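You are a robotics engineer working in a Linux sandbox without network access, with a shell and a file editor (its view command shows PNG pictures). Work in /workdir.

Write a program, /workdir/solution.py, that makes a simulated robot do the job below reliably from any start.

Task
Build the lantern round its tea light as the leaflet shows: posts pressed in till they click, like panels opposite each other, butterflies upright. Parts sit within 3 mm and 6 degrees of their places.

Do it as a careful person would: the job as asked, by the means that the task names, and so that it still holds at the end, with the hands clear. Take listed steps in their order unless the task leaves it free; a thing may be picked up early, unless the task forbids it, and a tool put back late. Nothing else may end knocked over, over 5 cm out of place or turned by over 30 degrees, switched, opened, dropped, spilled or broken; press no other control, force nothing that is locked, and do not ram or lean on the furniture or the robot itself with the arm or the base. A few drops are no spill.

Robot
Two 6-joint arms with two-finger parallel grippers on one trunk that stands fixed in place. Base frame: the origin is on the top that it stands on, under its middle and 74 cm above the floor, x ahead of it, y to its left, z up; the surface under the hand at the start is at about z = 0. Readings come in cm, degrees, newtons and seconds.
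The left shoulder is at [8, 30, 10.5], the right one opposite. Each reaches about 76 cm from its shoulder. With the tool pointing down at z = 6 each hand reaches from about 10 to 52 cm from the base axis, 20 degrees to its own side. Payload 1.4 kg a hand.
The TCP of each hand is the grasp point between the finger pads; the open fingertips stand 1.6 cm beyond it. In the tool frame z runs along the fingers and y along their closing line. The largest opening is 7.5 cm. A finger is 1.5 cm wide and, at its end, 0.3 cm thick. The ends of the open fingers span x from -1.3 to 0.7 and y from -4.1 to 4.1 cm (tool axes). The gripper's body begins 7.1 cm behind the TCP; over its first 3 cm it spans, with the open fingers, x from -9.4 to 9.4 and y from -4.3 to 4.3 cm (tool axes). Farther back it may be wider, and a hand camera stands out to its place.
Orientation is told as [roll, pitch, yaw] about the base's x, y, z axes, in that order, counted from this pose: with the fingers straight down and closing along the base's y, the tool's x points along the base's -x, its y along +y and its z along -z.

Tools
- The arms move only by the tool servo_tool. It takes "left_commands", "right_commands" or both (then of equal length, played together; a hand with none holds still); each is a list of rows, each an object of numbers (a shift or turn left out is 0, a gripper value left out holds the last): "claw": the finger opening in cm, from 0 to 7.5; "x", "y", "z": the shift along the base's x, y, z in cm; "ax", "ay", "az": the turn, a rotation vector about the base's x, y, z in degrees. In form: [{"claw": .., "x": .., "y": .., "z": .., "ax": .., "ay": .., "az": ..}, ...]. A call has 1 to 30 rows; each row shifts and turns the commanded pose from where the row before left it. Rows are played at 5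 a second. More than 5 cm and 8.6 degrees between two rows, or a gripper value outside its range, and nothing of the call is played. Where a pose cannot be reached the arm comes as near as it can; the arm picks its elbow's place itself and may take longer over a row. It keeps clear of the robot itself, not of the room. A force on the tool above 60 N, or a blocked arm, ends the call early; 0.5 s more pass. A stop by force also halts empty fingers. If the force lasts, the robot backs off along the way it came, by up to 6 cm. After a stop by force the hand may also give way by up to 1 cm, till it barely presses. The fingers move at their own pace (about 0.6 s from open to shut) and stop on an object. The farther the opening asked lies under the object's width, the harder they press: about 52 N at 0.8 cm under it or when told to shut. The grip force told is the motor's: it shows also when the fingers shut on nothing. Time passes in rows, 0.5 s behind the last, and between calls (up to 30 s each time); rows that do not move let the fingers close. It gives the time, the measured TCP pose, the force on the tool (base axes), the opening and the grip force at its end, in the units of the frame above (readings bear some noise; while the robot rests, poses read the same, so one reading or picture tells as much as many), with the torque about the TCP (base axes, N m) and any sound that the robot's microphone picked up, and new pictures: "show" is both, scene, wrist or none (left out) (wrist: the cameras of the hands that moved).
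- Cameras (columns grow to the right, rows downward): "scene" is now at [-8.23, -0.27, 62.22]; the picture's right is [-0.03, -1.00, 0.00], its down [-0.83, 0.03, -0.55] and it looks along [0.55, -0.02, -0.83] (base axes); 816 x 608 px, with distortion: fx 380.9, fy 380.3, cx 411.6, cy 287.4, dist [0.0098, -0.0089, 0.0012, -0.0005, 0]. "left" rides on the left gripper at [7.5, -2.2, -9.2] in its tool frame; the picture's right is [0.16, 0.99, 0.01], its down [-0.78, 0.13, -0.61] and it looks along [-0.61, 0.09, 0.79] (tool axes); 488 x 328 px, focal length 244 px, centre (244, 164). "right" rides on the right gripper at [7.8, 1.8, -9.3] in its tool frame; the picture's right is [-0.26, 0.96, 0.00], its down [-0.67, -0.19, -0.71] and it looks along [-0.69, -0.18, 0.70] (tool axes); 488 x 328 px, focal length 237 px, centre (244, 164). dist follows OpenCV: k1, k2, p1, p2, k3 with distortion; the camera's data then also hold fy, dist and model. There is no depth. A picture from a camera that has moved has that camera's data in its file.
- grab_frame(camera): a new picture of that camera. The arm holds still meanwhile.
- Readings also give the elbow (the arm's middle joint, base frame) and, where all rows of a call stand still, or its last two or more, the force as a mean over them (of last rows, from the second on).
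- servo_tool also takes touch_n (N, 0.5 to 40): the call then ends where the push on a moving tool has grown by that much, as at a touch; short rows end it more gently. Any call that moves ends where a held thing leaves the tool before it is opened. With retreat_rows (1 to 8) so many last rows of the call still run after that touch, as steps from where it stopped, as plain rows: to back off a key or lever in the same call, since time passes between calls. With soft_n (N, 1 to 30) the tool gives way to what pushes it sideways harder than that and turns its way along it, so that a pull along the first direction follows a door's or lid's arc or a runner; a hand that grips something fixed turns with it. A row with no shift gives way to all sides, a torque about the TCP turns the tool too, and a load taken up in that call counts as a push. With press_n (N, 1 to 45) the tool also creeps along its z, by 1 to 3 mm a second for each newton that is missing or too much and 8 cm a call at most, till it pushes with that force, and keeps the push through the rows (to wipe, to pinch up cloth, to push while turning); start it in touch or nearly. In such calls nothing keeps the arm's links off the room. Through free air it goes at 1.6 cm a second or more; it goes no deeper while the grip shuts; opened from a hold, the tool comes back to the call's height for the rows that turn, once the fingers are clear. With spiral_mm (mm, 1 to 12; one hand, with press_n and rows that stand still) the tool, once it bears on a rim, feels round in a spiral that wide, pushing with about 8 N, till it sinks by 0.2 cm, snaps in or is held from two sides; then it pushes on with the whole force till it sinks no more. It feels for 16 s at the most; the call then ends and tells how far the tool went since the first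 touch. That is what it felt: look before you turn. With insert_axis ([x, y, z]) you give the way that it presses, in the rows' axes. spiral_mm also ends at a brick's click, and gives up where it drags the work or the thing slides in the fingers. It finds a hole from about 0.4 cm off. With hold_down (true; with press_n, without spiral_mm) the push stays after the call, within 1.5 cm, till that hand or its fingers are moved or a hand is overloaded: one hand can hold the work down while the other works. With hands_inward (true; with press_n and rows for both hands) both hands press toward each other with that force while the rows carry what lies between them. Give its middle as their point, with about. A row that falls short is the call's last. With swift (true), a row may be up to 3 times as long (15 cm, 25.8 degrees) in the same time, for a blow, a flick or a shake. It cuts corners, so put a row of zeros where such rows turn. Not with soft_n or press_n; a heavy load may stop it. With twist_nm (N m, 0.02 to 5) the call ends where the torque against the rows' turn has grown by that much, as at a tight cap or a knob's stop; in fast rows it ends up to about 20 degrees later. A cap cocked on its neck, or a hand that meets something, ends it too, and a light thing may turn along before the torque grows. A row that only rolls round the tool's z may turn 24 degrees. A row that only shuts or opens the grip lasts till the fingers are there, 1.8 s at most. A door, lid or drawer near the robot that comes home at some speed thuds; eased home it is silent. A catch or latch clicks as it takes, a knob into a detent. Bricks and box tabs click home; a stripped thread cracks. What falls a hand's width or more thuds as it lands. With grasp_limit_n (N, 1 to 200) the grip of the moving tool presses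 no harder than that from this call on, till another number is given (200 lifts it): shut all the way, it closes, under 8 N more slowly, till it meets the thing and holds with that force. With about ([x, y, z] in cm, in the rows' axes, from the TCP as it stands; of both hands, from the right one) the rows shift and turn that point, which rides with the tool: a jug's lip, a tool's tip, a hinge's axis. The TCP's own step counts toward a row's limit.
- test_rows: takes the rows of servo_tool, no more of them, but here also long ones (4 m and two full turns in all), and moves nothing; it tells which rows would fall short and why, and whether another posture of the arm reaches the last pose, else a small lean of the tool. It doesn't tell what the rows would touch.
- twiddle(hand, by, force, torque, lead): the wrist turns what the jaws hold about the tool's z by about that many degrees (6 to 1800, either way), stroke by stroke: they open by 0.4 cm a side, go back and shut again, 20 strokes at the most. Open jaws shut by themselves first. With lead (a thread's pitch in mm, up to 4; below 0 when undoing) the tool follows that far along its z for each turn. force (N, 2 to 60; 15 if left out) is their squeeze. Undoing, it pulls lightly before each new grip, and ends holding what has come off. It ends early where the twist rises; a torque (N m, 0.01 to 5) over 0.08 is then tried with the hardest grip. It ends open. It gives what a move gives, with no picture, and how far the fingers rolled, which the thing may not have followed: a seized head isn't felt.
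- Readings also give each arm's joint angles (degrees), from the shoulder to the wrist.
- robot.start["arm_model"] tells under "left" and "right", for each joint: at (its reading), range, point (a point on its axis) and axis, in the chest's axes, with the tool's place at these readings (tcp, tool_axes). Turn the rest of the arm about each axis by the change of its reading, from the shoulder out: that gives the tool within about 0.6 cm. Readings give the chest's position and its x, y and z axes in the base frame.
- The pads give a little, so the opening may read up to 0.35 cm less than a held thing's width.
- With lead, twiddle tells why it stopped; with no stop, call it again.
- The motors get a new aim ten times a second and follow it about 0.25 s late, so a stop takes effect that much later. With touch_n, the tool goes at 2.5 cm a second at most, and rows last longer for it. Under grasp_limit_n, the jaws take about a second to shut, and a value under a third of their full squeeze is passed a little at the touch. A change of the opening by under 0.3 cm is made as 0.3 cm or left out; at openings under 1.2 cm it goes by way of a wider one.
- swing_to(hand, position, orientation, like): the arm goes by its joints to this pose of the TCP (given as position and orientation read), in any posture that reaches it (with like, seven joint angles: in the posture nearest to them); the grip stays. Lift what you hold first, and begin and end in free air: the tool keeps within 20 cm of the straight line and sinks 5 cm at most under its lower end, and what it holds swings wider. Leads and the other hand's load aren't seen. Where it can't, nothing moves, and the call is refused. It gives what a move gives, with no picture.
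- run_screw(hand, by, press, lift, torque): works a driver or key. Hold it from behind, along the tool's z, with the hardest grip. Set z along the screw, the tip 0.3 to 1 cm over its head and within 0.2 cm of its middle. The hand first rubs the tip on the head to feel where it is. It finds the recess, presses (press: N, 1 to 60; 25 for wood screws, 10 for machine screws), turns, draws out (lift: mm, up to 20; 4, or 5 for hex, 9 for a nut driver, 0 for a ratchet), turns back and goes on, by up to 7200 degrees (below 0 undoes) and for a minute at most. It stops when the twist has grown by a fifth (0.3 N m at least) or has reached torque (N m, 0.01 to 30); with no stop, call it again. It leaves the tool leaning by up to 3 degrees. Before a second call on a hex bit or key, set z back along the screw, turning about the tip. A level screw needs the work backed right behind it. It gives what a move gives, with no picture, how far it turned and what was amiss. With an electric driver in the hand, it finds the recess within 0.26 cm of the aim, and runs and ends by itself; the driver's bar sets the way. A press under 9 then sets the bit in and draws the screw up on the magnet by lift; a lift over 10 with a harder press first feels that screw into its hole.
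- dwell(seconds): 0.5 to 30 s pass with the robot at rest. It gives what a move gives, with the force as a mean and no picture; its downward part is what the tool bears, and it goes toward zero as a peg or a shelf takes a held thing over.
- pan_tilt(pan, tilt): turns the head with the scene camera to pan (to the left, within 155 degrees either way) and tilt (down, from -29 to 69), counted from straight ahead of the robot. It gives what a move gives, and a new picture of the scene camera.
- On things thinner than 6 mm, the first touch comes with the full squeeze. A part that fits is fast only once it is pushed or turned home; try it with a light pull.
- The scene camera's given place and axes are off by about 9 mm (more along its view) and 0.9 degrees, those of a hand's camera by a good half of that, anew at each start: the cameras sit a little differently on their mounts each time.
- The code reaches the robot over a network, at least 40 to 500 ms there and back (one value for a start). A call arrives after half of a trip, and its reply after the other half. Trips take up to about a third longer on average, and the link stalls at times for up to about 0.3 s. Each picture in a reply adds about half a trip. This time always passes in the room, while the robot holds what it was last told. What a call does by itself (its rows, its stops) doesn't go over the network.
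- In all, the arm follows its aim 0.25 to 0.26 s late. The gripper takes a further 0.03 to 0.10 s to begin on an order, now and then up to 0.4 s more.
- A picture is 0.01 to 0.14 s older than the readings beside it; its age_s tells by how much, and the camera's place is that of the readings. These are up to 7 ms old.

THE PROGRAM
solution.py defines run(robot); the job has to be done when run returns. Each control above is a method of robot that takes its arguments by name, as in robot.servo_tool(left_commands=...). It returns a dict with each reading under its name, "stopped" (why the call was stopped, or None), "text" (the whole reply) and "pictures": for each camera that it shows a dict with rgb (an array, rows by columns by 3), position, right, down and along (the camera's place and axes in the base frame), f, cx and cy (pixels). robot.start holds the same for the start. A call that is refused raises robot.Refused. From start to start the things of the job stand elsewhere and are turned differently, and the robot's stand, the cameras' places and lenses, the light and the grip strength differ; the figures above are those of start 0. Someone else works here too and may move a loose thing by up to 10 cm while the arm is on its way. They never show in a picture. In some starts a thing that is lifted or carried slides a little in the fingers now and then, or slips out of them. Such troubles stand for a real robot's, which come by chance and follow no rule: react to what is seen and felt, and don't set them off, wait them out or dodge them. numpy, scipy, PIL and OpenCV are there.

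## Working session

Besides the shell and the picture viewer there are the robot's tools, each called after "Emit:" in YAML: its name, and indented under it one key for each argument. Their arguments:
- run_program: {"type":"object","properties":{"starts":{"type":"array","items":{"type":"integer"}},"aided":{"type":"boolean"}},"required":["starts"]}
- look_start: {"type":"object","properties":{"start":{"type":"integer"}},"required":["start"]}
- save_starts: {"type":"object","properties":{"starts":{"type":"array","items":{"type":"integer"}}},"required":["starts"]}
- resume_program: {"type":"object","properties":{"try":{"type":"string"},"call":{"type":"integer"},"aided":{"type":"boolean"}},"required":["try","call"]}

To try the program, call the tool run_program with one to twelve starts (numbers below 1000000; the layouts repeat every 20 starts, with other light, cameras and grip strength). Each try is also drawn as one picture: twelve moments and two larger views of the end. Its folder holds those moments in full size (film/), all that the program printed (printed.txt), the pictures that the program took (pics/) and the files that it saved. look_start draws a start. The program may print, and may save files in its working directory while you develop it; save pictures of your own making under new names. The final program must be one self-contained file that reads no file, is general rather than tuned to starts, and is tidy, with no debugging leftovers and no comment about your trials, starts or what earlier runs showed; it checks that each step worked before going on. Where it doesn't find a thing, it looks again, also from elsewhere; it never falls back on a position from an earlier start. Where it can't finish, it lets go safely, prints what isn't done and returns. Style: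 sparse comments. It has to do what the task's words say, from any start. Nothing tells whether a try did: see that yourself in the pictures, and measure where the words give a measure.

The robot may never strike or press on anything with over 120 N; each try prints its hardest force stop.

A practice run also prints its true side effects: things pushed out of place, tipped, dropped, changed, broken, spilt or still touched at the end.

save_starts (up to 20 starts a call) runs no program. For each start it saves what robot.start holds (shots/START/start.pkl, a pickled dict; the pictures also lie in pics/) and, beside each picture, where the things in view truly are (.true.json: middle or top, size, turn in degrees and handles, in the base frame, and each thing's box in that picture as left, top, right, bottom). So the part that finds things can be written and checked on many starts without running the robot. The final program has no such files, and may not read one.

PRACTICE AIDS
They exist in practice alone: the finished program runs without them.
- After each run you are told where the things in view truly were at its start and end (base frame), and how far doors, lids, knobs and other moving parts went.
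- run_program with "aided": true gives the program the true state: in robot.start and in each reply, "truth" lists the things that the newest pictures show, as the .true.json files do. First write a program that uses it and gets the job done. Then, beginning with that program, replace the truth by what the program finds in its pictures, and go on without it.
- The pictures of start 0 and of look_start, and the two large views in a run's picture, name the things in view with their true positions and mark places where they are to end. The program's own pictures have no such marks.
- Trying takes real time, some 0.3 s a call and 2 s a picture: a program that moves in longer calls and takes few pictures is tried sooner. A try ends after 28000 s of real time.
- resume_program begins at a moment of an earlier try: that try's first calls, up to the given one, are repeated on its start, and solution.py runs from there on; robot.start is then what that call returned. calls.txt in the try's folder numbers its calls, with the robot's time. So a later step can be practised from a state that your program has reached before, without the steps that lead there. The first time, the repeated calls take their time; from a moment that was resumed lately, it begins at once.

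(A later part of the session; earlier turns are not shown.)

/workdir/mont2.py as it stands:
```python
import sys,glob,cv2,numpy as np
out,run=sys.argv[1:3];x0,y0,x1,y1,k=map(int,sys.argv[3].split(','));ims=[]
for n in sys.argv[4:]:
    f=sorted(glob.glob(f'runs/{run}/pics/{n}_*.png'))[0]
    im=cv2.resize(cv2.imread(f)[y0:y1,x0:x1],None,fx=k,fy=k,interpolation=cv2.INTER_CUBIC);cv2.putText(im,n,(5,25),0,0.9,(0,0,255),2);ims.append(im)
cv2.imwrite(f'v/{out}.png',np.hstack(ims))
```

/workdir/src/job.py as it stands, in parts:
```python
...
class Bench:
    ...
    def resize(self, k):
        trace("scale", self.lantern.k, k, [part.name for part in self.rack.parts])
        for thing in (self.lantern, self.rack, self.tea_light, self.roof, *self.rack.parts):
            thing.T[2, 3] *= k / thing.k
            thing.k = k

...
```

Emit:
run_program:
  starts: [127,129,136,137,140,141,142,143,145,147,148,149]

```text
start 127: the program ran to its end; ended at 862 s after 481 calls; force stops 0; side effects: none; picture: runs/034_start127/film.png
truly, at the start (base frame, cm): square lantern base middle [30.5, -13.5, 0.6], turned 11.0 degrees; teal butterfly panel middle [28.9, 10.4, 4.7], turned -114.0 degrees; purple flower panel middle [32.7, 8.7, 4.7], turned -114.0 degrees; teal butterfly panel middle [36.1, 7.2, 4.7], turned -114.0 degrees; purple flower panel middle [39.8, 5.5, 4.7], turned -114.0 degrees; white wax tea light middle [23.4, -27.6, 1.4], turned -126.0 degrees; lantern roof middle [34.0, -30.5, 3.3], turned -141.0 degrees; grooved post middle [26.2, 4.2, 4.7], turned 130.0 degrees; grooved post middle [29.8, 2.6, 4.7], turned -154.0 degrees; grooved post middle [33.3, 1.1, 4.7], turned -83.0 degrees; grooved post middle [36.9, -0.5, 4.7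], turned 36.0 degrees; roof board middle [29.0, -29.6, 0.2], turned -99.0 degrees; lantern leaflet middle [58.2, -15.1, 12.1], turned -92.0 degrees; panel rack middle [33.4, 6.0, 0.8], turned -114.0 degrees; pink napkin middle [26.6, -64.2, 1.2], its own corners [[22.4, -66.7, -0.3], [18.0, -60.0, -0.3], [24.4, -52.8, -0.3], [36.3, -74.3, -0.3]], 32% lying open
truly, at the end (base frame, cm): square lantern base middle [30.5, -13.5, 0.6], turned 11.0 degrees; teal butterfly panel middle [29.8, -10.0, 5.1], turned -169.0 degrees; purple flower panel middle [27.1, -14.2, 5.1], turned -79.0 degrees; lantern roof middle [30.5, -13.5, 11.4], turned -168.0 degrees; grooved post middle [27.7, -17.7, 4.8], turned 102.0 degrees; grooved post middle [33.3, -9.3, 4.8], turned -79.0 degrees; grooved post middle [26.3, -10.7, 4.8], turned 12.0 degrees; roof board middle [29.0, -29.6, 0.2], turned -99.0 degrees; pink napkin middle [26.6, -64.2, 1.2], its own corners [[22.4, -66.7, -0.3], [18.0, -60.0, -0.3], [24.4, -52.8, -0.3], [36.3, -74.3, -0.3]], 32% lying open; panel rack middle [33.1, 6.1, 0.8], turned -114.0 degrees
The lantern is built.

start 129: the program ran to its end; ended at 942 s after 511 calls; force stops 0; side effects: none; picture: runs/034_start129/film.png
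truly, at the start (base frame, cm): square lantern base middle [26.3, -6.1, 0.4], turned -13.0 degrees; teal butterfly panel middle [27.8, 15.9, 4.8], turned -107.0 degrees; purple flower panel middle [31.8, 14.7, 4.8], turned -107.0 degrees; teal butterfly panel middle [35.9, 13.5, 4.8], turned -107.0 degrees; purple flower panel middle [39.9, 12.3, 4.8], turned -107.0 degrees; white wax tea light middle [27.1, -25.8, 1.4], turned 37.0 degrees; lantern roof middle [35.6, -21.8, 3.4], turned -171.0 degrees; grooved post middle [25.5, 9.1, 4.8], turned 19.0 degrees; grooved post middle [29.5, 7.9, 4.8], turned 106.0 degrees; grooved post middle [33.6, 6.7, 4.8], turned -149.0 degrees; grooved post middle [37.6, 5.5, 4.8], turned -152.0 degrees; roof board middle [30.0, -22.5, 0.0], turned -91.0 degrees; panel rack middle [32.9, 11.9, 0.5], turned -107.0 degrees; lantern leaflet middle [55.1, 4.9, 11.9], turned -89.0 degrees; pink napkin middle [30.0, -57.4, 0.9], its own corners [[26.0, -60.2, -0.6], [21.2, -53.7, -0.6], [27.2, -46.1, -0.6], [40.3, -66.9, -0.6]], 32% lying open
truly, at the end (base frame, cm): square lantern base middle [26.3, -6.1, 0.4], turned -13.0 degrees; teal butterfly panel middle [25.5, -9.8, 5.2], turned 167.0 degrees; purple flower panel middle [30.0, -6.9, 5.2], turned -103.0 degrees; teal butterfly panel middle [27.1, -2.4, 5.2], turned -13.0 degrees; purple flower panel middle [22.6, -5.2, 5.2], turned -103.0 degrees; lantern roof middle [26.3, -6.1, 12.0], turned -103.0 degrees; grooved post middle [29.2, -10.7, 4.9], turned 77.0 degrees; grooved post middle [30.9, -3.3, 4.9], turned 167.0 degrees; grooved post middle [21.8, -8.9, 4.9], turned 168.0 degrees; grooved post middle [23.5, -1.6, 4.9], turned 167.0 degrees; pink napkin middle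 [30.0, -57.4, 0.9], its own corners [[26.0, -60.2, -0.6], [21.2, -53.7, -0.6], [27.2, -46.1, -0.6], [40.3, -66.9, -0.6]], 32% lying open; roof board middle [30.0, -22.5, 0.0], turned -91.0 degrees; panel rack middle [32.7, 12.0, 0.5], turned -107.0 degrees
The lantern is built.

start 136: the program ran to its end; ended at 1165 s after 639 calls; force stops 0; side effects: none; picture: runs/034_start136/film.png
truly, at the start (base frame, cm): square lantern base middle [31.3, -6.5, 0.2], turned 41.0 degrees; teal butterfly panel middle [26.7, 16.9, 4.4], turned -88.0 degrees; purple flower panel middle [30.7, 17.1, 4.4], turned -88.0 degrees; teal butterfly panel middle [34.6, 17.2, 4.4], turned -88.0 degrees; purple flower panel middle [38.6, 17.4, 4.4], turned -88.0 degrees; white wax tea light middle [25.6, -20.9, 1.1], turned 43.0 degrees; lantern roof middle [33.0, -25.8, 3.0], turned 83.0 degrees; grooved post middle [26.7, 10.1, 4.4], turned -86.0 degrees; grooved post middle [30.7, 10.2, 4.4], turned 41.0 degrees; grooved post middle [34.7, 10.4, 4.4], turned 76.0 degrees; grooved post middle [38.7, 10.6, 4.4], turned -72.0 degrees; roof board middle [29.6, -24.2, -0.2], turned -102.0 degrees; lantern leaflet middle [52.5, -14.3, 12.2], turned -97.0 degrees; panel rack middle [32.5, 14.9, 0.4], turned -88.0 degrees; pink napkin middle [29.3, -55.0, 0.8], its own corners [[25.3, -57.8, -0.7], [20.5, -51.4, -0.7], [26.4, -43.8, -0.7], [39.8, -64.4, -0.7]], 32% lying open
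truly, at the end (base frame, cm): square lantern base middle [31.3, -6.5, 0.2], turned 42.0 degrees; teal butterfly panel middle [28.9, -3.9, 4.8], turned -138.0 degrees; purple flower panel middle [28.7, -9.0, 4.8], turned -48.0 degrees; teal butterfly panel middle [33.8, -9.3, 4.8], turned -138.0 degrees; purple flower panel middle [34.1, -4.2, 4.8], turned -48.0 degrees; lantern roof middle [31.3, -6.5, 11.2], turned 132.0 degrees; grooved post middle [36.4, -6.8, 4.5], turned -138.0 degrees; grooved post middle [31.0, -11.6, 4.5], turned -48.0 degrees; grooved post middle [26.2, -6.2, 4.5], turned 42.0 degrees; grooved post middle [31.6, -1.5, 4.5], turned -48.0 degrees; pink napkin middle [29.3, -55.0, 0.8], its own corners [[25.3, -57.8, -0.7], [20.5, -51.4, -0.7], [26.4, -43.8, -0.7], [39.8, -64.4, -0.7]], 32% lying open; roof board middle [29.6, -24.2, -0.2], turned -102.0 degrees; panel rack middle [32.3, 14.9, 0.4], turned -87.0 degrees; lantern leaflet middle [52.5, -14.3, 12.2], turned -97.0 degrees
The lantern is built.

start 137: the program ran to its end; ended at 864 s after 477 calls; force stops 0; side effects: none; picture: runs/034_start137/film.png
truly, at the start (base frame, cm): square lantern base middle [24.5, -0.2, 0.4], turned -120.0 degrees; teal butterfly panel middle [24.0, 20.8, 4.7], turned -93.0 degrees; purple flower panel middle [28.2, 20.6, 4.7], turned -93.0 degrees; teal butterfly panel middle [32.4, 20.4, 4.7], turned -93.0 degrees; purple flower panel middle [36.5, 20.2, 4.7], turned -93.0 degrees; white wax tea light middle [25.7, -25.0, 1.2], turned 179.0 degrees; lantern roof middle [21.3, -17.8, 3.2], turned 84.0 degrees; grooved post middle [23.5, 13.7, 4.7], turned -49.0 degrees; grooved post middle [27.6, 13.5, 4.7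], turned 72.0 degrees; grooved post middle [31.8, 13.3, 4.7], turned -4.0 degrees; grooved post middle [35.9, 13.1, 4.7], turned 171.0 degrees; panel rack middle [29.9, 18.1, 0.5], turned -93.0 degrees; roof board middle [22.0, -19.3, -0.1], turned -94.0 degrees; lantern leaflet middle [54.3, -7.8, 11.8], turned -105.0 degrees; pink napkin middle [23.2, -51.9, 0.9], its own corners [[19.0, -54.4, -0.6], [14.7, -47.7, -0.6], [21.0, -40.5, -0.6], [33.0, -62.0, -0.6]], 32% lying open
truly, at the end (base frame, cm): square lantern base middle [24.4, -0.3, 0.4], turned -119.0 degrees; teal butterfly panel middle [27.7, -2.1, 5.1], turned -119.0 degrees; purple flower panel middle [22.6, -3.6, 5.1], turned -29.0 degrees; teal butterfly panel middle [21.1, 1.6, 5.1], turned -119.0 degrees; purple flower panel middle [26.2, 3.0, 5.1], turned -29.0 degrees; lantern roof middle [24.5, -0.3, 11.8], turned 150.0 degrees; grooved post middle [19.3, -1.7, 4.8], turned -120.0 degrees; grooved post middle [29.6, 1.1, 4.8], turned 61.0 degrees; grooved post middle [25.9, -5.4, 4.8], turned -29.0 degrees; grooved post middle [23.0, 4.8, 4.8], turned 151.0 degrees; pink napkin middle [23.2, -51.9, 0.9], its own corners [[19.0, -54.4, -0.6], [14.7, -47.7, -0.6], [21.0, -40.5, -0.6], [33.0, -62.0, -0.6]], 32% lying open; roof board middle [22.0, -19.3, -0.1], turned -94.0 degrees; panel rack middle [29.9, 18.1, 0.5], turned -93.0 degrees
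The lantern is built.

start 140: the program ran to its end; ended at 903 s after 469 calls; force stops 0; side effects: none; picture: runs/034_start140/film.png
truly, at the start (base frame, cm): square lantern base middle [24.5, -2.5, 0.9], turned -96.0 degrees; teal butterfly panel middle [24.1, 19.4, 5.1], turned -92.0 degrees; purple flower panel middle [28.1, 19.3, 5.1], turned -92.0 degrees; teal butterfly panel middle [32.1, 19.2, 5.1], turned -92.0 degrees; purple flower panel middle [36.1, 19.0, 5.1], turned -92.0 degrees; white wax tea light middle [24.7, -16.5, 1.8], turned 24.0 degrees; lantern roof middle [31.1, -28.0, 3.7], turned -120.0 degrees; grooved post middle [23.6, 12.6, 5.1], turned 153.0 degrees; grooved post middle [27.6, 12.4, 5.1], turned 121.0 degrees; grooved post middle [31.6, 12.3, 5.1], turned -52.0 degrees; grooved post middle [35.7, 12.2, 5.1], turned -61.0 degrees; roof board middle [28.1, -21.5, 0.5], turned -102.0 degrees; panel rack middle [29.8, 16.9, 1.1], turned -92.0 degrees; lantern leaflet middle [57.0, -8.5, 13.1], turned -94.0 degrees; pink napkin middle [27.9, -54.4, 1.5], its own corners [[23.9, -57.2, 0.0], [19.1, -50.8, 0.0], [25.0, -43.2, 0.0], [38.3, -63.8, 0.0]], 32% lying open
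truly, at the end (base frame, cm): square lantern base middle [24.5, -2.5, 0.9], turned -95.0 degrees; teal butterfly panel middle [24.1, -6.1, 5.5], turned -5.0 degrees; purple flower panel middle [28.1, -2.9, 5.5], turned -95.0 degrees; teal butterfly panel middle [24.8, 1.1, 5.5], turned -5.0 degrees; purple flower panel middle [20.9, -2.2, 5.5], turned -95.0 degrees; lantern roof middle [24.5, -2.6, 12.0], turned -5.0 degrees; grooved post middle [27.8, -6.5, 5.2], turned 176.0 degrees; grooved post middle [28.4, 0.7, 5.2], turned 175.0 degrees; grooved post middle [21.2, 1.4, 5.2], turned -95.0 degrees; grooved post middle [20.5, -5.8, 5.2], turned 174.0 degrees; pink napkin middle [27.9, -54.4, 1.5], its own corners [[23.9, -57.2, 0.0], [19.1, -50.8, 0.0], [25.0, -43.2, 0.0], [38.3, -63.8, 0.0]], 32% lying open; roof board middle [28.1, -21.5, 0.5], turned -102.0 degrees; panel rack middle [29.8, 16.9, 1.1], turned -92.0 degrees
The lantern is built.

start 141: the program ran to its end; ended at 1015 s after 505 calls; force stops 0; side effects: none; picture: runs/034_start141/film.png
truly, at the start (base frame, cm): square lantern base middle [20.6, -10.6, 0.5], turned -15.0 degrees; teal butterfly panel middle [11.7, 13.4, 4.7], turned -78.0 degrees; purple flower panel middle [15.7, 14.2, 4.7], turned -78.0 degrees; teal butterfly panel middle [19.6, 15.0, 4.7], turned -78.0 degrees; purple flower panel middle [23.5, 15.8, 4.7], turned -78.0 degrees; white wax tea light middle [22.8, -21.6, 1.3], turned 20.0 degrees; lantern roof middle [33.3, -29.6, 3.2], turned -41.0 degrees; grooved post middle [12.9, 6.6, 4.7], turned -64.0 degrees; grooved post middle [16.8, 7.4, 4.7], turned 140.0 degrees; grooved post middle [20.8, 8.3, 4.7], turned -144.0 degrees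; grooved post middle [24.7, 9.1, 4.7], turned 130.0 degrees; roof board middle [27.5, -26.1, 0.1], turned -85.0 degrees; lantern leaflet middle [47.2, -4.5, 11.9], turned -72.0 degrees; panel rack middle [17.9, 12.3, 0.7], turned -78.0 degrees; pink napkin middle [37.7, -57.1, 1.1], its own corners [[34.7, -61.0, -0.4], [28.2, -56.2, -0.4], [31.6, -47.2, -0.4], [50.4, -63.1, -0.4]], 32% lying open
truly, at the end (base frame, cm): square lantern base middle [20.6, -10.7, 0.5], turned -14.0 degrees; teal butterfly panel middle [19.7, -14.2, 5.1], turned 166.0 degrees; purple flower panel middle [24.1, -11.6, 5.1], turned -104.0 degrees; teal butterfly panel middle [21.5, -7.1, 5.1], turned -14.0 degrees; purple flower panel middle [17.1, -9.7, 5.1], turned -104.0 degrees; lantern roof middle [20.7, -10.7, 11.6], turned 76.0 degrees; grooved post middle [18.0, -6.3, 4.8], turned -104.0 degrees; grooved post middle [16.2, -13.3, 4.8], turned 75.0 degrees; grooved post middle [25.0, -8.0, 4.8], turned -105.0 degrees; grooved post middle [23.2, -15.1, 4.8], turned 166.0 degrees; roof board middle [27.5, -26.1, 0.1], turned -85.0 degrees; pink napkin middle [37.7, -57.1, 1.1], its own corners [[34.7, -61.0, -0.4], [28.2, -56.2, -0.4], [31.6, -47.2, -0.4], [50.4, -63.1, -0.4]], 32% lying open; panel rack middle [17.8, 12.3, 0.7], turned -78.0 degrees
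The lantern is built.

start 142: the program ran to its end; ended at 755 s after 401 calls; force stops 0; side effects: none; picture: runs/034_start142/film.png
truly, at the start (base frame, cm): square lantern base middle [28.0, -1.0, 0.9], turned 39.0 degrees; teal butterfly panel middle [27.2, 18.2, 5.0], turned -91.0 degrees; purple flower panel middle [23.3, 18.3, 5.0], turned -91.0 degrees; teal butterfly panel middle [31.2, 18.1, 5.0], turned -91.0 degrees; purple flower panel middle [35.1, 18.0, 5.0], turned -91.0 degrees; white wax tea light middle [25.4, -19.1, 1.7], turned 39.0 degrees; lantern roof middle [37.3, -16.7, 3.3], turned 100.0 degrees; grooved post middle [23.1, 11.5, 5.0], turned -94.0 degrees; grooved post middle [27.1, 11.4, 5.0], turned -59.0 degrees; grooved post middle [31.0, 11.3, 5.0], turned -107.0 degrees; grooved post middle [35.0, 11.2, 5.0], turned -66.0 degrees; roof board middle [29.5, -22.5, 0.4], turned -87.0 degrees; panel rack middle [29.1, 15.9, 1.0], turned -91.0 degrees; lantern leaflet middle [52.9, 6.1, 12.6], turned -88.0 degrees; pink napkin middle [33.1, -55.3, 1.5], its own corners [[29.3, -58.4, 0.0], [24.0, -52.4, 0.0], [29.2, -44.3, 0.0], [44.2, -63.8, 0.0]], 32% lying open
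truly, at the end (base frame, cm): square lantern base middle [28.0, -1.0, 0.9], turned 39.0 degrees; teal butterfly panel middle [25.2, -3.3, 5.4], turned -51.0 degrees; purple flower panel middle [30.3, -3.8, 5.4], turned -141.0 degrees; teal butterfly panel middle [30.9, 1.2, 5.4], turned -51.0 degrees; purple flower panel middle [25.8, 1.7, 5.4], turned -141.0 degrees; lantern roof middle [28.0, -1.1, 11.7], turned 129.0 degrees; grooved post middle [33.1, -1.6, 5.1], turned -141.0 degrees; grooved post middle [27.5, -6.1, 5.1], turned 39.0 degrees; grooved post middle [23.0, -0.5, 5.1], turned -140.0 degrees; grooved post middle [28.6, 4.0, 5.1], turned -140.0 degrees; pink napkin middle [33.1, -55.3, 1.5], its own corners [[29.3, -58.4, 0.0], [24.0, -52.4, 0.0], [29.2, -44.3, 0.0], [44.2, -63.8, 0.0]], 32% lying open; roof board middle [29.5, -22.5, 0.4], turned -87.0 degrees; panel rack middle [29.2, 15.9, 1.0], turned -91.0 degrees
The lantern is built.

start 143: the program ran to its end; ended at 1714 s after 848 calls; force stops 0; side effects: none; picture: runs/034_start143/film.png
truly, at the start (base frame, cm): square lantern base middle [22.8, -1.1, 0.4], turned 16.0 degrees; teal butterfly panel middle [18.6, 18.3, 4.6], turned -78.0 degrees; purple flower panel middle [22.6, 19.1, 4.6], turned -78.0 degrees; teal butterfly panel middle [26.5, 19.9, 4.6], turned -78.0 degrees; purple flower panel middle [30.5, 20.7, 4.6], turned -78.0 degrees; white wax tea light middle [38.5, -26.0, 1.2], turned 57.0 degrees; lantern roof middle [35.7, -16.4, 3.1], turned 5.0 degrees; grooved post middle [19.8, 11.4, 4.6], turned -148.0 degrees; grooved post middle [23.7, 12.3, 4.6], turned -155.0 degrees; grooved post middle [27.7, 13.1, 4.6], turned 179.0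 degrees; grooved post middle [31.7, 13.9, 4.6], turned 11.0 degrees; roof board middle [31.8, -22.4, -0.1], turned -80.0 degrees; panel rack middle [24.8, 17.2, 0.5], turned -78.0 degrees; pink napkin middle [44.2, -53.1, 1.0], its own corners [[41.1, -56.9, -0.5], [34.7, -52.1, -0.5], [38.2, -43.2, -0.5], [56.8, -59.1, -0.5]], 32% lying open; lantern leaflet middle [56.1, -4.5, 12.3], turned -82.0 degrees
truly, at the end (base frame, cm): square lantern base middle [22.8, -1.1, 0.4], turned 16.0 degrees; teal butterfly panel middle [23.8, -4.6, 5.0], turned -164.0 degrees; purple flower panel middle [26.3, -0.1, 5.0], turned -74.0 degrees; teal butterfly panel middle [21.8, 2.4, 5.0], turned 16.0 degrees; purple flower panel middle [19.3, -2.1, 5.0], turned -74.0 degrees; white wax tea light middle [22.8, -1.2, 1.6], turned 106.0 degrees; lantern roof middle [22.8, -1.1, 11.5], turned 16.0 degrees; grooved post middle [27.3, -3.6, 4.7], turned -74.0 degrees; grooved post middle [25.3, 3.4, 4.7], turned -164.0 degrees; grooved post middle [18.3, 1.4, 4.7], turned 106.0 degrees; grooved post middle [20.3, -5.7, 4.7], turned -74.0 degrees; pink napkin middle [44.2, -53.1, 1.0], its own corners [[41.1, -56.9, -0.5], [34.7, -52.1, -0.5], [38.2, -43.2, -0.5], [56.8, -59.1, -0.5]], 32% lying open; roof board middle [31.8, -22.4, -0.1], turned -80.0 degrees; panel rack middle [24.8, 17.2, 0.5], turned -78.0 degrees
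The lantern is built.

start 145: the program ran to its end; ended at 928 s after 519 calls; force stops 0; side effects: none; picture: runs/034_start145/film.png
truly, at the start (base frame, cm): square lantern base middle [20.5, -12.8, 0.3], turned 77.0 degrees; teal butterfly panel middle [22.3, 12.7, 4.4], turned -99.0 degrees; purple flower panel middle [26.1, 12.1, 4.4], turned -99.0 degrees; teal butterfly panel middle [30.0, 11.6, 4.4], turned -99.0 degrees; purple flower panel middle [33.8, 11.0, 4.4], turned -99.0 degrees; white wax tea light middle [14.5, -29.9, 1.3], turned -19.0 degrees; lantern roof middle [26.3, -34.0, 3.2], turned 91.0 degrees; grooved post middle [21.1, 6.2, 4.4], turned 178.0 degrees; grooved post middle [24.9, 5.6, 4.4], turned -12.0 degrees; grooved post middle [28.7, 5.0, 4.4], turned -161.0 degrees; grooved post middle [32.6, 4.4, 4.4], turned -116.0 degrees; roof board middle [22.1, -29.5, 0.0], turned -97.0 degrees; lantern leaflet middle [51.9, -9.6, 12.6], turned -95.0 degrees; panel rack middle [27.5, 9.7, 0.5], turned -99.0 degrees; pink napkin middle [20.7, -61.1, 1.0], its own corners [[16.5, -63.6, -0.5], [12.2, -56.8, -0.5], [18.7, -49.7, -0.5], [30.3, -71.3, -0.5]], 32% lying open
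truly, at the end (base frame, cm): square lantern base middle [20.6, -12.8, 0.3], turned 77.0 degrees; teal butterfly panel middle [21.3, -9.4, 4.8], turned 167.0 degrees; purple flower panel middle [24.0, -13.6, 4.8], turned -103.0 degrees; teal butterfly panel middle [19.8, -16.3, 4.8], turned 167.0 degrees; purple flower panel middle [17.1, -12.0, 4.8], turned -103.0 degrees; lantern roof middle [20.6, -12.7, 11.1], turned 167.0 degrees; grooved post middle [23.2, -17.0, 4.5], turned -103.0 degrees; grooved post middle [16.4, -15.4, 4.5], turned -13.0 degrees; grooved post middle [24.8, -10.2, 4.5], turned -103.0 degrees; grooved post middle [17.9, -8.6, 4.5], turned -102.0 degrees; roof board middle [22.1, -29.5, 0.0], turned -97.0 degrees; pink napkin middle [20.7, -61.1, 1.0], its own corners [[16.5, -63.6, -0.5], [12.2, -56.8, -0.5], [18.7, -49.7, -0.5], [30.3, -71.3, -0.5]], 32% lying open; panel rack middle [27.4, 9.7, 0.5], turned -99.0 degrees; lantern leaflet middle [51.9, -9.6, 12.6], turned -95.0 degrees
The lantern is built.

start 147: the program ran to its end; ended at 2058 s after 915 calls; force stops 0; side effects: none; picture: runs/034_start147/film.png
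truly, at the start (base frame, cm): square lantern base middle [30.5, -13.5, 0.6], turned 11.0 degrees; teal butterfly panel middle [29.1, 10.3, 4.7], turned -114.0 degrees; purple flower panel middle [32.7, 8.7, 4.7], turned -114.0 degrees; teal butterfly panel middle [36.2, 7.1, 4.7], turned -114.0 degrees; purple flower panel middle [39.8, 5.5, 4.7], turned -114.0 degrees; white wax tea light middle [23.4, -27.6, 1.4], turned -126.0 degrees; lantern roof middle [34.0, -30.5, 3.3], turned -141.0 degrees; grooved post middle [26.2, 4.2, 4.7], turned 130.0 degrees; grooved post middle [29.8, 2.6, 4.7], turned -154.0 degrees; grooved post middle [33.3, 1.1, 4.7], turned -83.0 degrees; grooved post middle [36.9, -0.5, 4.7], turned 36.0 degrees; roof board middle [29.0, -29.6, 0.2], turned -99.0 degrees; lantern leaflet middle [58.2, -15.1, 12.1], turned -92.0 degrees; panel rack middle [33.4, 6.0, 0.8], turned -114.0 degrees; pink napkin middle [26.6, -64.2, 1.2], its own corners [[22.4, -66.7, -0.3], [18.0, -60.0, -0.3], [24.4, -52.8, -0.3], [36.3, -74.3, -0.3]], 32% lying open
truly, at the end (base frame, cm): square lantern base middle [31.0, -12.7, 0.6], turned 24.0 degrees; teal butterfly panel middle [29.1, 10.3, 4.7], turned -114.0 degrees; purple flower panel middle [32.7, 8.7, 4.7], turned -114.0 degrees; teal butterfly panel middle [36.3, 7.1, 4.7], turned -114.0 degrees; purple flower panel middle [39.9, 5.5, 4.7], turned -114.0 degrees; white wax tea light middle [31.2, -12.7, 1.8], turned -97.0 degrees; lantern roof middle [34.0, -30.5, 3.3], turned -141.0 degrees; grooved post middle [35.7, -14.5, 4.8], turned 23.0 degrees; grooved post middle [32.4, -16.0, 5.2], turned 113.0 degrees; grooved post middle [29.2, -17.3, 4.8], turned 24.0 degrees; grooved post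 middle [32.9, -8.0, 4.8], turned 24.0 degrees; roof board middle [29.0, -29.6, 0.2], turned -99.0 degrees; pink napkin middle [26.6, -64.2, 1.2], its own corners [[22.4, -66.7, -0.3], [18.0, -60.0, -0.3], [24.4, -52.8, -0.3], [36.3, -74.3, -0.3]], 32% lying open; panel rack middle [33.4, 6.0, 0.8], turned -114.0 degrees; lantern leaflet middle [58.2, -15.1, 12.1], turned -92.0 degrees
Stopped: the fallen post is not to be found. Not built in: post, teal panel, teal panel, purple panel, purple panel, roof.

start 148: the program ran to its end; ended at 778 s after 440 calls; force stops 0; side effects: none; picture: runs/034_start148/film.png
truly, at the start (base frame, cm): square lantern base middle [17.4, -9.8, 0.8], turned -177.0 degrees; teal butterfly panel middle [17.0, 13.6, 5.1], turned -103.0 degrees; purple flower panel middle [24.9, 11.7, 5.1], turned -103.0 degrees; teal butterfly panel middle [21.0, 12.6, 5.1], turned -103.0 degrees; purple flower panel middle [28.9, 10.7, 5.1], turned -103.0 degrees; white wax tea light middle [15.3, -32.4, 1.7], turned 102.0 degrees; lantern roof middle [31.2, -30.9, 3.4], turned -90.0 degrees; grooved post middle [15.2, 6.8, 5.1], turned 131.0 degrees; grooved post middle [19.2, 5.9, 5.1], turned 25.0 degrees; grooved post middle [23.1, 4.9, 5.1], turned 97.0 degrees; grooved post middle [27.1, 4.0, 5.1], turned -160.0 degrees; roof board middle [22.0, -27.7, 0.4], turned -92.0 degrees; panel rack middle [22.2, 9.9, 0.9], turned -103.0 degrees; lantern leaflet middle [44.4, 0.3, 12.7], turned -90.0 degrees; pink napkin middle [23.3, -61.3, 1.4], its own corners [[19.5, -64.3, -0.1], [14.3, -58.2, -0.1], [19.8, -50.2, -0.1], [34.2, -70.2, -0.1]], 32% lying open
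truly, at the end (base frame, cm): square lantern base middle [17.5, -9.8, 0.8], turned -176.0 degrees; teal butterfly panel middle [13.9, -10.0, 5.4], turned -86.0 degrees; lantern roof middle [17.6, -9.7, 12.0], turned 3.0 degrees; grooved post middle [13.6, -6.3, 5.1], turned 94.0 degrees; grooved post middle [20.9, -5.8, 5.1], turned -176.0 degrees; grooved post middle [14.1, -13.7, 5.1], turned -177.0 degrees; pink napkin middle [23.3, -61.3, 1.4], its own corners [[19.5, -64.3, -0.1], [14.3, -58.2, -0.1], [19.8, -50.2, -0.1], [34.2, -70.2, -0.1]], 32% lying open; roof board middle [22.0, -27.7, 0.4], turned -92.0 degrees; panel rack middle [22.1, 10.0, 0.9], turned -104.0 degrees
The lantern is built.

start 149: the program ran to its end; ended at 1019 s after 532 calls; force stops 0; side effects: none; picture: runs/034_start149/film.png
truly, at the start (base frame, cm): square lantern base middle [26.3, -6.1, 0.4], turned -13.0 degrees; teal butterfly panel middle [27.8, 15.9, 4.8], turned -107.0 degrees; purple flower panel middle [31.8, 14.7, 4.8], turned -107.0 degrees; teal butterfly panel middle [35.9, 13.5, 4.8], turned -107.0 degrees; purple flower panel middle [39.9, 12.3, 4.8], turned -107.0 degrees; white wax tea light middle [27.1, -25.8, 1.4], turned 37.0 degrees; lantern roof middle [35.6, -21.8, 3.4], turned -171.0 degrees; grooved post middle [25.5, 9.1, 4.8], turned 19.0 degrees; grooved post middle [29.5, 7.9, 4.8], turned 106.0 degrees; grooved post middle [33.6, 6.7, 4.8], turned -149.0 degrees; grooved post middle [37.6, 5.5, 4.8], turned -152.0 degrees; roof board middle [30.0, -22.5, 0.0], turned -91.0 degrees; panel rack middle [32.9, 11.9, 0.5], turned -107.0 degrees; lantern leaflet middle [55.1, 4.9, 11.9], turned -89.0 degrees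; pink napkin middle [30.0, -57.4, 0.9], its own corners [[26.0, -60.2, -0.6], [21.2, -53.7, -0.6], [27.2, -46.1, -0.6], [40.3, -66.9, -0.6]], 32% lying open
truly, at the end (base frame, cm): square lantern base middle [26.2, -6.0, 0.4], turned -14.0 degrees; teal butterfly panel middle [22.5, -5.1, 5.2], turned -104.0 degrees; purple flower panel middle [27.1, -2.4, 5.2], turned 166.0 degrees; lantern roof middle [26.2, -6.0, 12.0], turned -104.0 degrees; grooved post middle [30.8, -3.3, 4.9], turned 166.0 degrees; grooved post middle [23.4, -1.5, 4.9], turned 167.0 degrees; grooved post middle [21.6, -8.8, 4.9], turned 167.0 degrees; pink napkin middle [30.0, -57.4, 0.9], its own corners [[26.0, -60.2, -0.6], [21.2, -53.7, -0.6], [27.2, -46.1, -0.6], [40.3, -66.9, -0.6]], 32% lying open; roof board middle [30.0, -22.5, 0.0], turned -91.0 degrees; panel rack middle [32.9, 11.9, 0.5], turned -108.0 degrees
The lantern is built.
```

View /workdir/runs/034_start147/film.png

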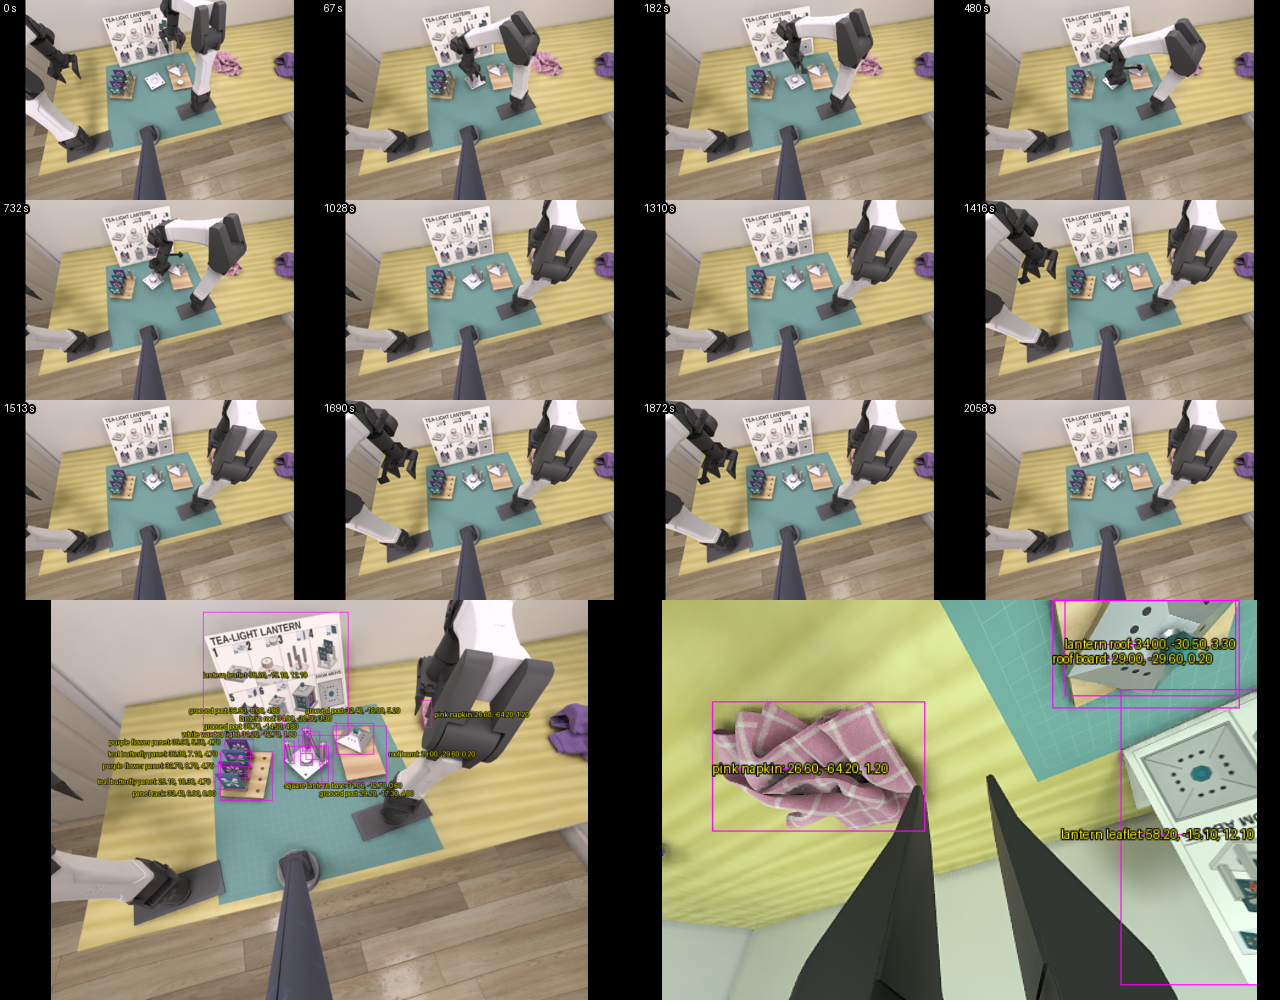

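```bash
cd /workdir; for s in 147 143; do ls runs/034_start$s/pics | grep png | sort -n | tr '\n' ' ' | sed 's/.png//g;s/_left/L/g;s/_right/R/g;s/_scene/S/g'; echo; done
```

```text
000L 000R 000S 001S 002L 003R 004S 005S 006S 007S 013R 016R 019R 022R 023S 025R 028R 034R 043R 046R 051R 053R 060R 062R 065R 068R 071R 079R 081R 087R 091R 111R 129R 146R 163R 179R 182R 191R 194R 196R 200R 214R 216R 222R 224R 228R 230R 246R 249R 251R 253R 257R 259R 261R 263R 268L 270L 272L 274L 275S 278S 280R 282R 284R 287R 290R 293R 295R 315R 325R 327R 332R 337R 339R 356R 372R 388R 403R 419R 424R 426R 443R 459R 474R 490R 505R 511R 513R 529R 546R 562R 579R 595R 601R 603R 619R 625R 627R 629R 638R 639S 642S 644R 648L 652R 655L 659R 662L 665L 667S 669S 671R 675L 679R 682L 686R 689L 691L 694L 697R 700R 715R 717R 723R 727R 729R 737R 738S 741S 743R 747L 752R 755L 758R 762L 764L 766S 768S 770R 774L 778R 781L 784R 788L 791L 793S 795S 797R 802L 806R 809L 812R 816L 818L 820S 822S 824R 828L 833R 836L 839R 842L 845L 847S 849S 851R 855L 859R 863L 866R 869L 872L 875S 877S 879R 883L 887R 890L 893R 896L 898L 900S 902S 904R 908L 913R 916L 919R 923L 925L 927S 929S 931R 935L 939R 942L 945R 948L 951L 953S 955S 957R 961L 965R 968L 971R 974L 976L 
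000L 000R 000S 001S 002L 003R 004S 005S 006S 007S 014R 016R 020R 023R 024S 026R 029R 032R 038R 040R 044R 046R 053R 057R 059R 066L 068L 071L 074L 077L 082L 089L 093L 097L 100L 110L 113L 115L 118L 127L 129L 139L 143L 162L 164L 175L 179L 181L 183L 193L 198L 201L 203L 206L 209L 212L 214L 216L 219L 220S 222L 224L 227L 230L 233S 235S 237L 239L 241L 244L 248L 250L 253L 260L 262L 266L 269L 287L 303L 319L 321L 331L 332S 335L 337L 339L 341L 344S 347S 349L 351L 353L 355L 357S 361S 363L 365L 367L 369L 371L 382L 385L 407S 411S 413R 415R 418L 420L 429L 436R 438R 440R 457R 481L 486L 499S 502S 504L 507R 509R 511R 518R 532L 534L 537L 551L 553L 556L 559L 577L 592L 607L 623L 638L 640L 649L 653L 655L 658L 662L 664L 671L 673L 683L 686L 690R 693R 701R 703R 715R 730R 736R 738R 747R 750R 755L 757L 763L 765L 781L 797L 812L 816L 819L 821L 830L 833L 835L 838L 844L 846L 848L 857L 860L 862L 871L 872S 877R 879R 883R 889R 891R 897R 899R 904R 
```

```bash
cd /workdir && cat > mont3.py <<'EOF'
import sys,glob,cv2,numpy as np
out,run=sys.argv[1:3];ims=[]
for n in sys.argv[3:]:
    f=sorted(glob.glob(f'runs/{run}/pics/{int(n):03d}_*.png'))[0]
    im=cv2.resize(cv2.imread(f),(488,328))[:260,70:430].copy();cv2.putText(im,n,(5,250),0,0.7,(0,0,255),2);ims.append(im)
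while len(ims)%4: ims.append(ims[0]*0)
cv2.imwrite(f'v/{out}.png',np.vstack([np.hstack(ims[i:i+4]) for i in range(0,len(ims),4)]))
EOF
python3 mont3.py a 034_start147 214 222 228 230 246 249 251 257 263 284 290 295 315 325 332 356
```

```text
(no output)
```

View /workdir/v/a.png

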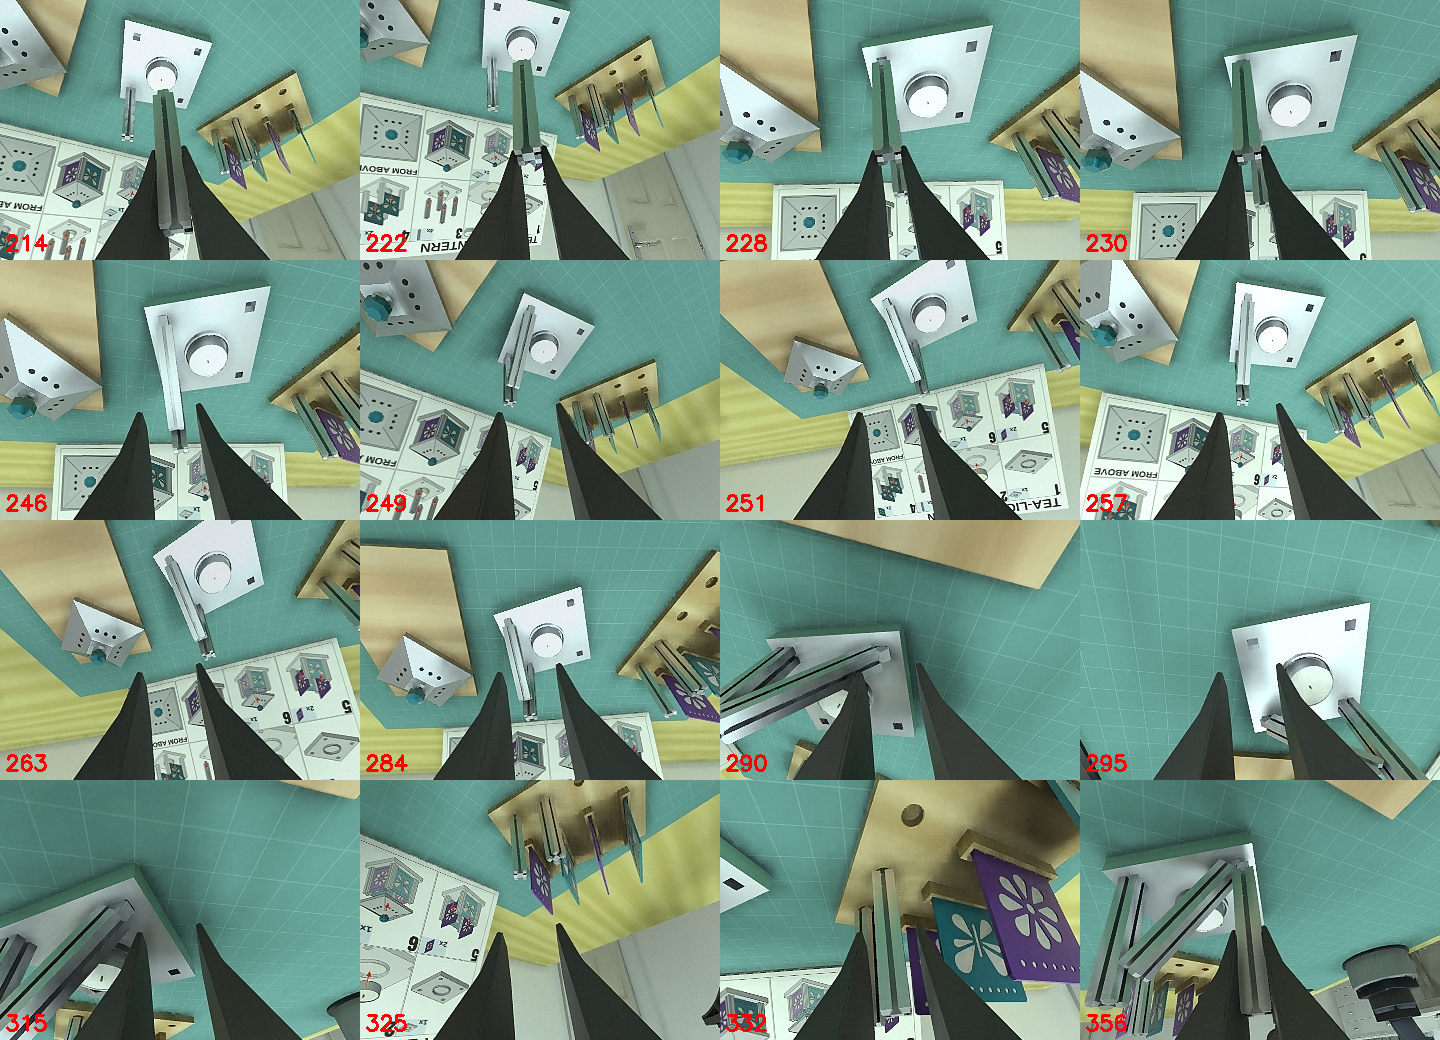

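```bash
cd /workdir && python3 mont2.py a 034_start147 195,35,285,245,3 214 216 222 224 228 230; python3 mont3.py b 034_start143 193 198 201 203 206 209 212 216 222 227 237 244 248 250 253 260 262 266 269 287; sed -n 188,218p runs/034_start147/calls.txt | tr '\n' ';'
```

```text
188 308.7 s servo_tool;189 309.6 s servo_tool;190 311.2 s servo_tool;191 312.7 s servo_tool;192 314.2 s servo_tool;193 315.1 s servo_tool;194 317.1 s servo_tool;195 317.9 s servo_tool;196 319.8 s servo_tool;197 321.5 s servo_tool;198 323.1 s servo_tool;199 324.8 s servo_tool;200 326.5 s servo_tool;201 328.2 s servo_tool;202 329.9 s servo_tool;203 331.6 s servo_tool;204 333.3 s servo_tool;205 334.5 s servo_tool;206 335.8 s servo_tool;207 337.9 s servo_tool;208 339.6 s servo_tool;209 340.5 s servo_tool;210 341.5 s swing_to;211 344.2 s servo_tool;212 345.1 s servo_tool;213 349.2 s servo_tool;214 350.1 s servo_tool;215 353.4 s servo_tool;216 354.2 s servo_tool;217 355.7 s servo_tool;218 357.2 s servo_tool;
```

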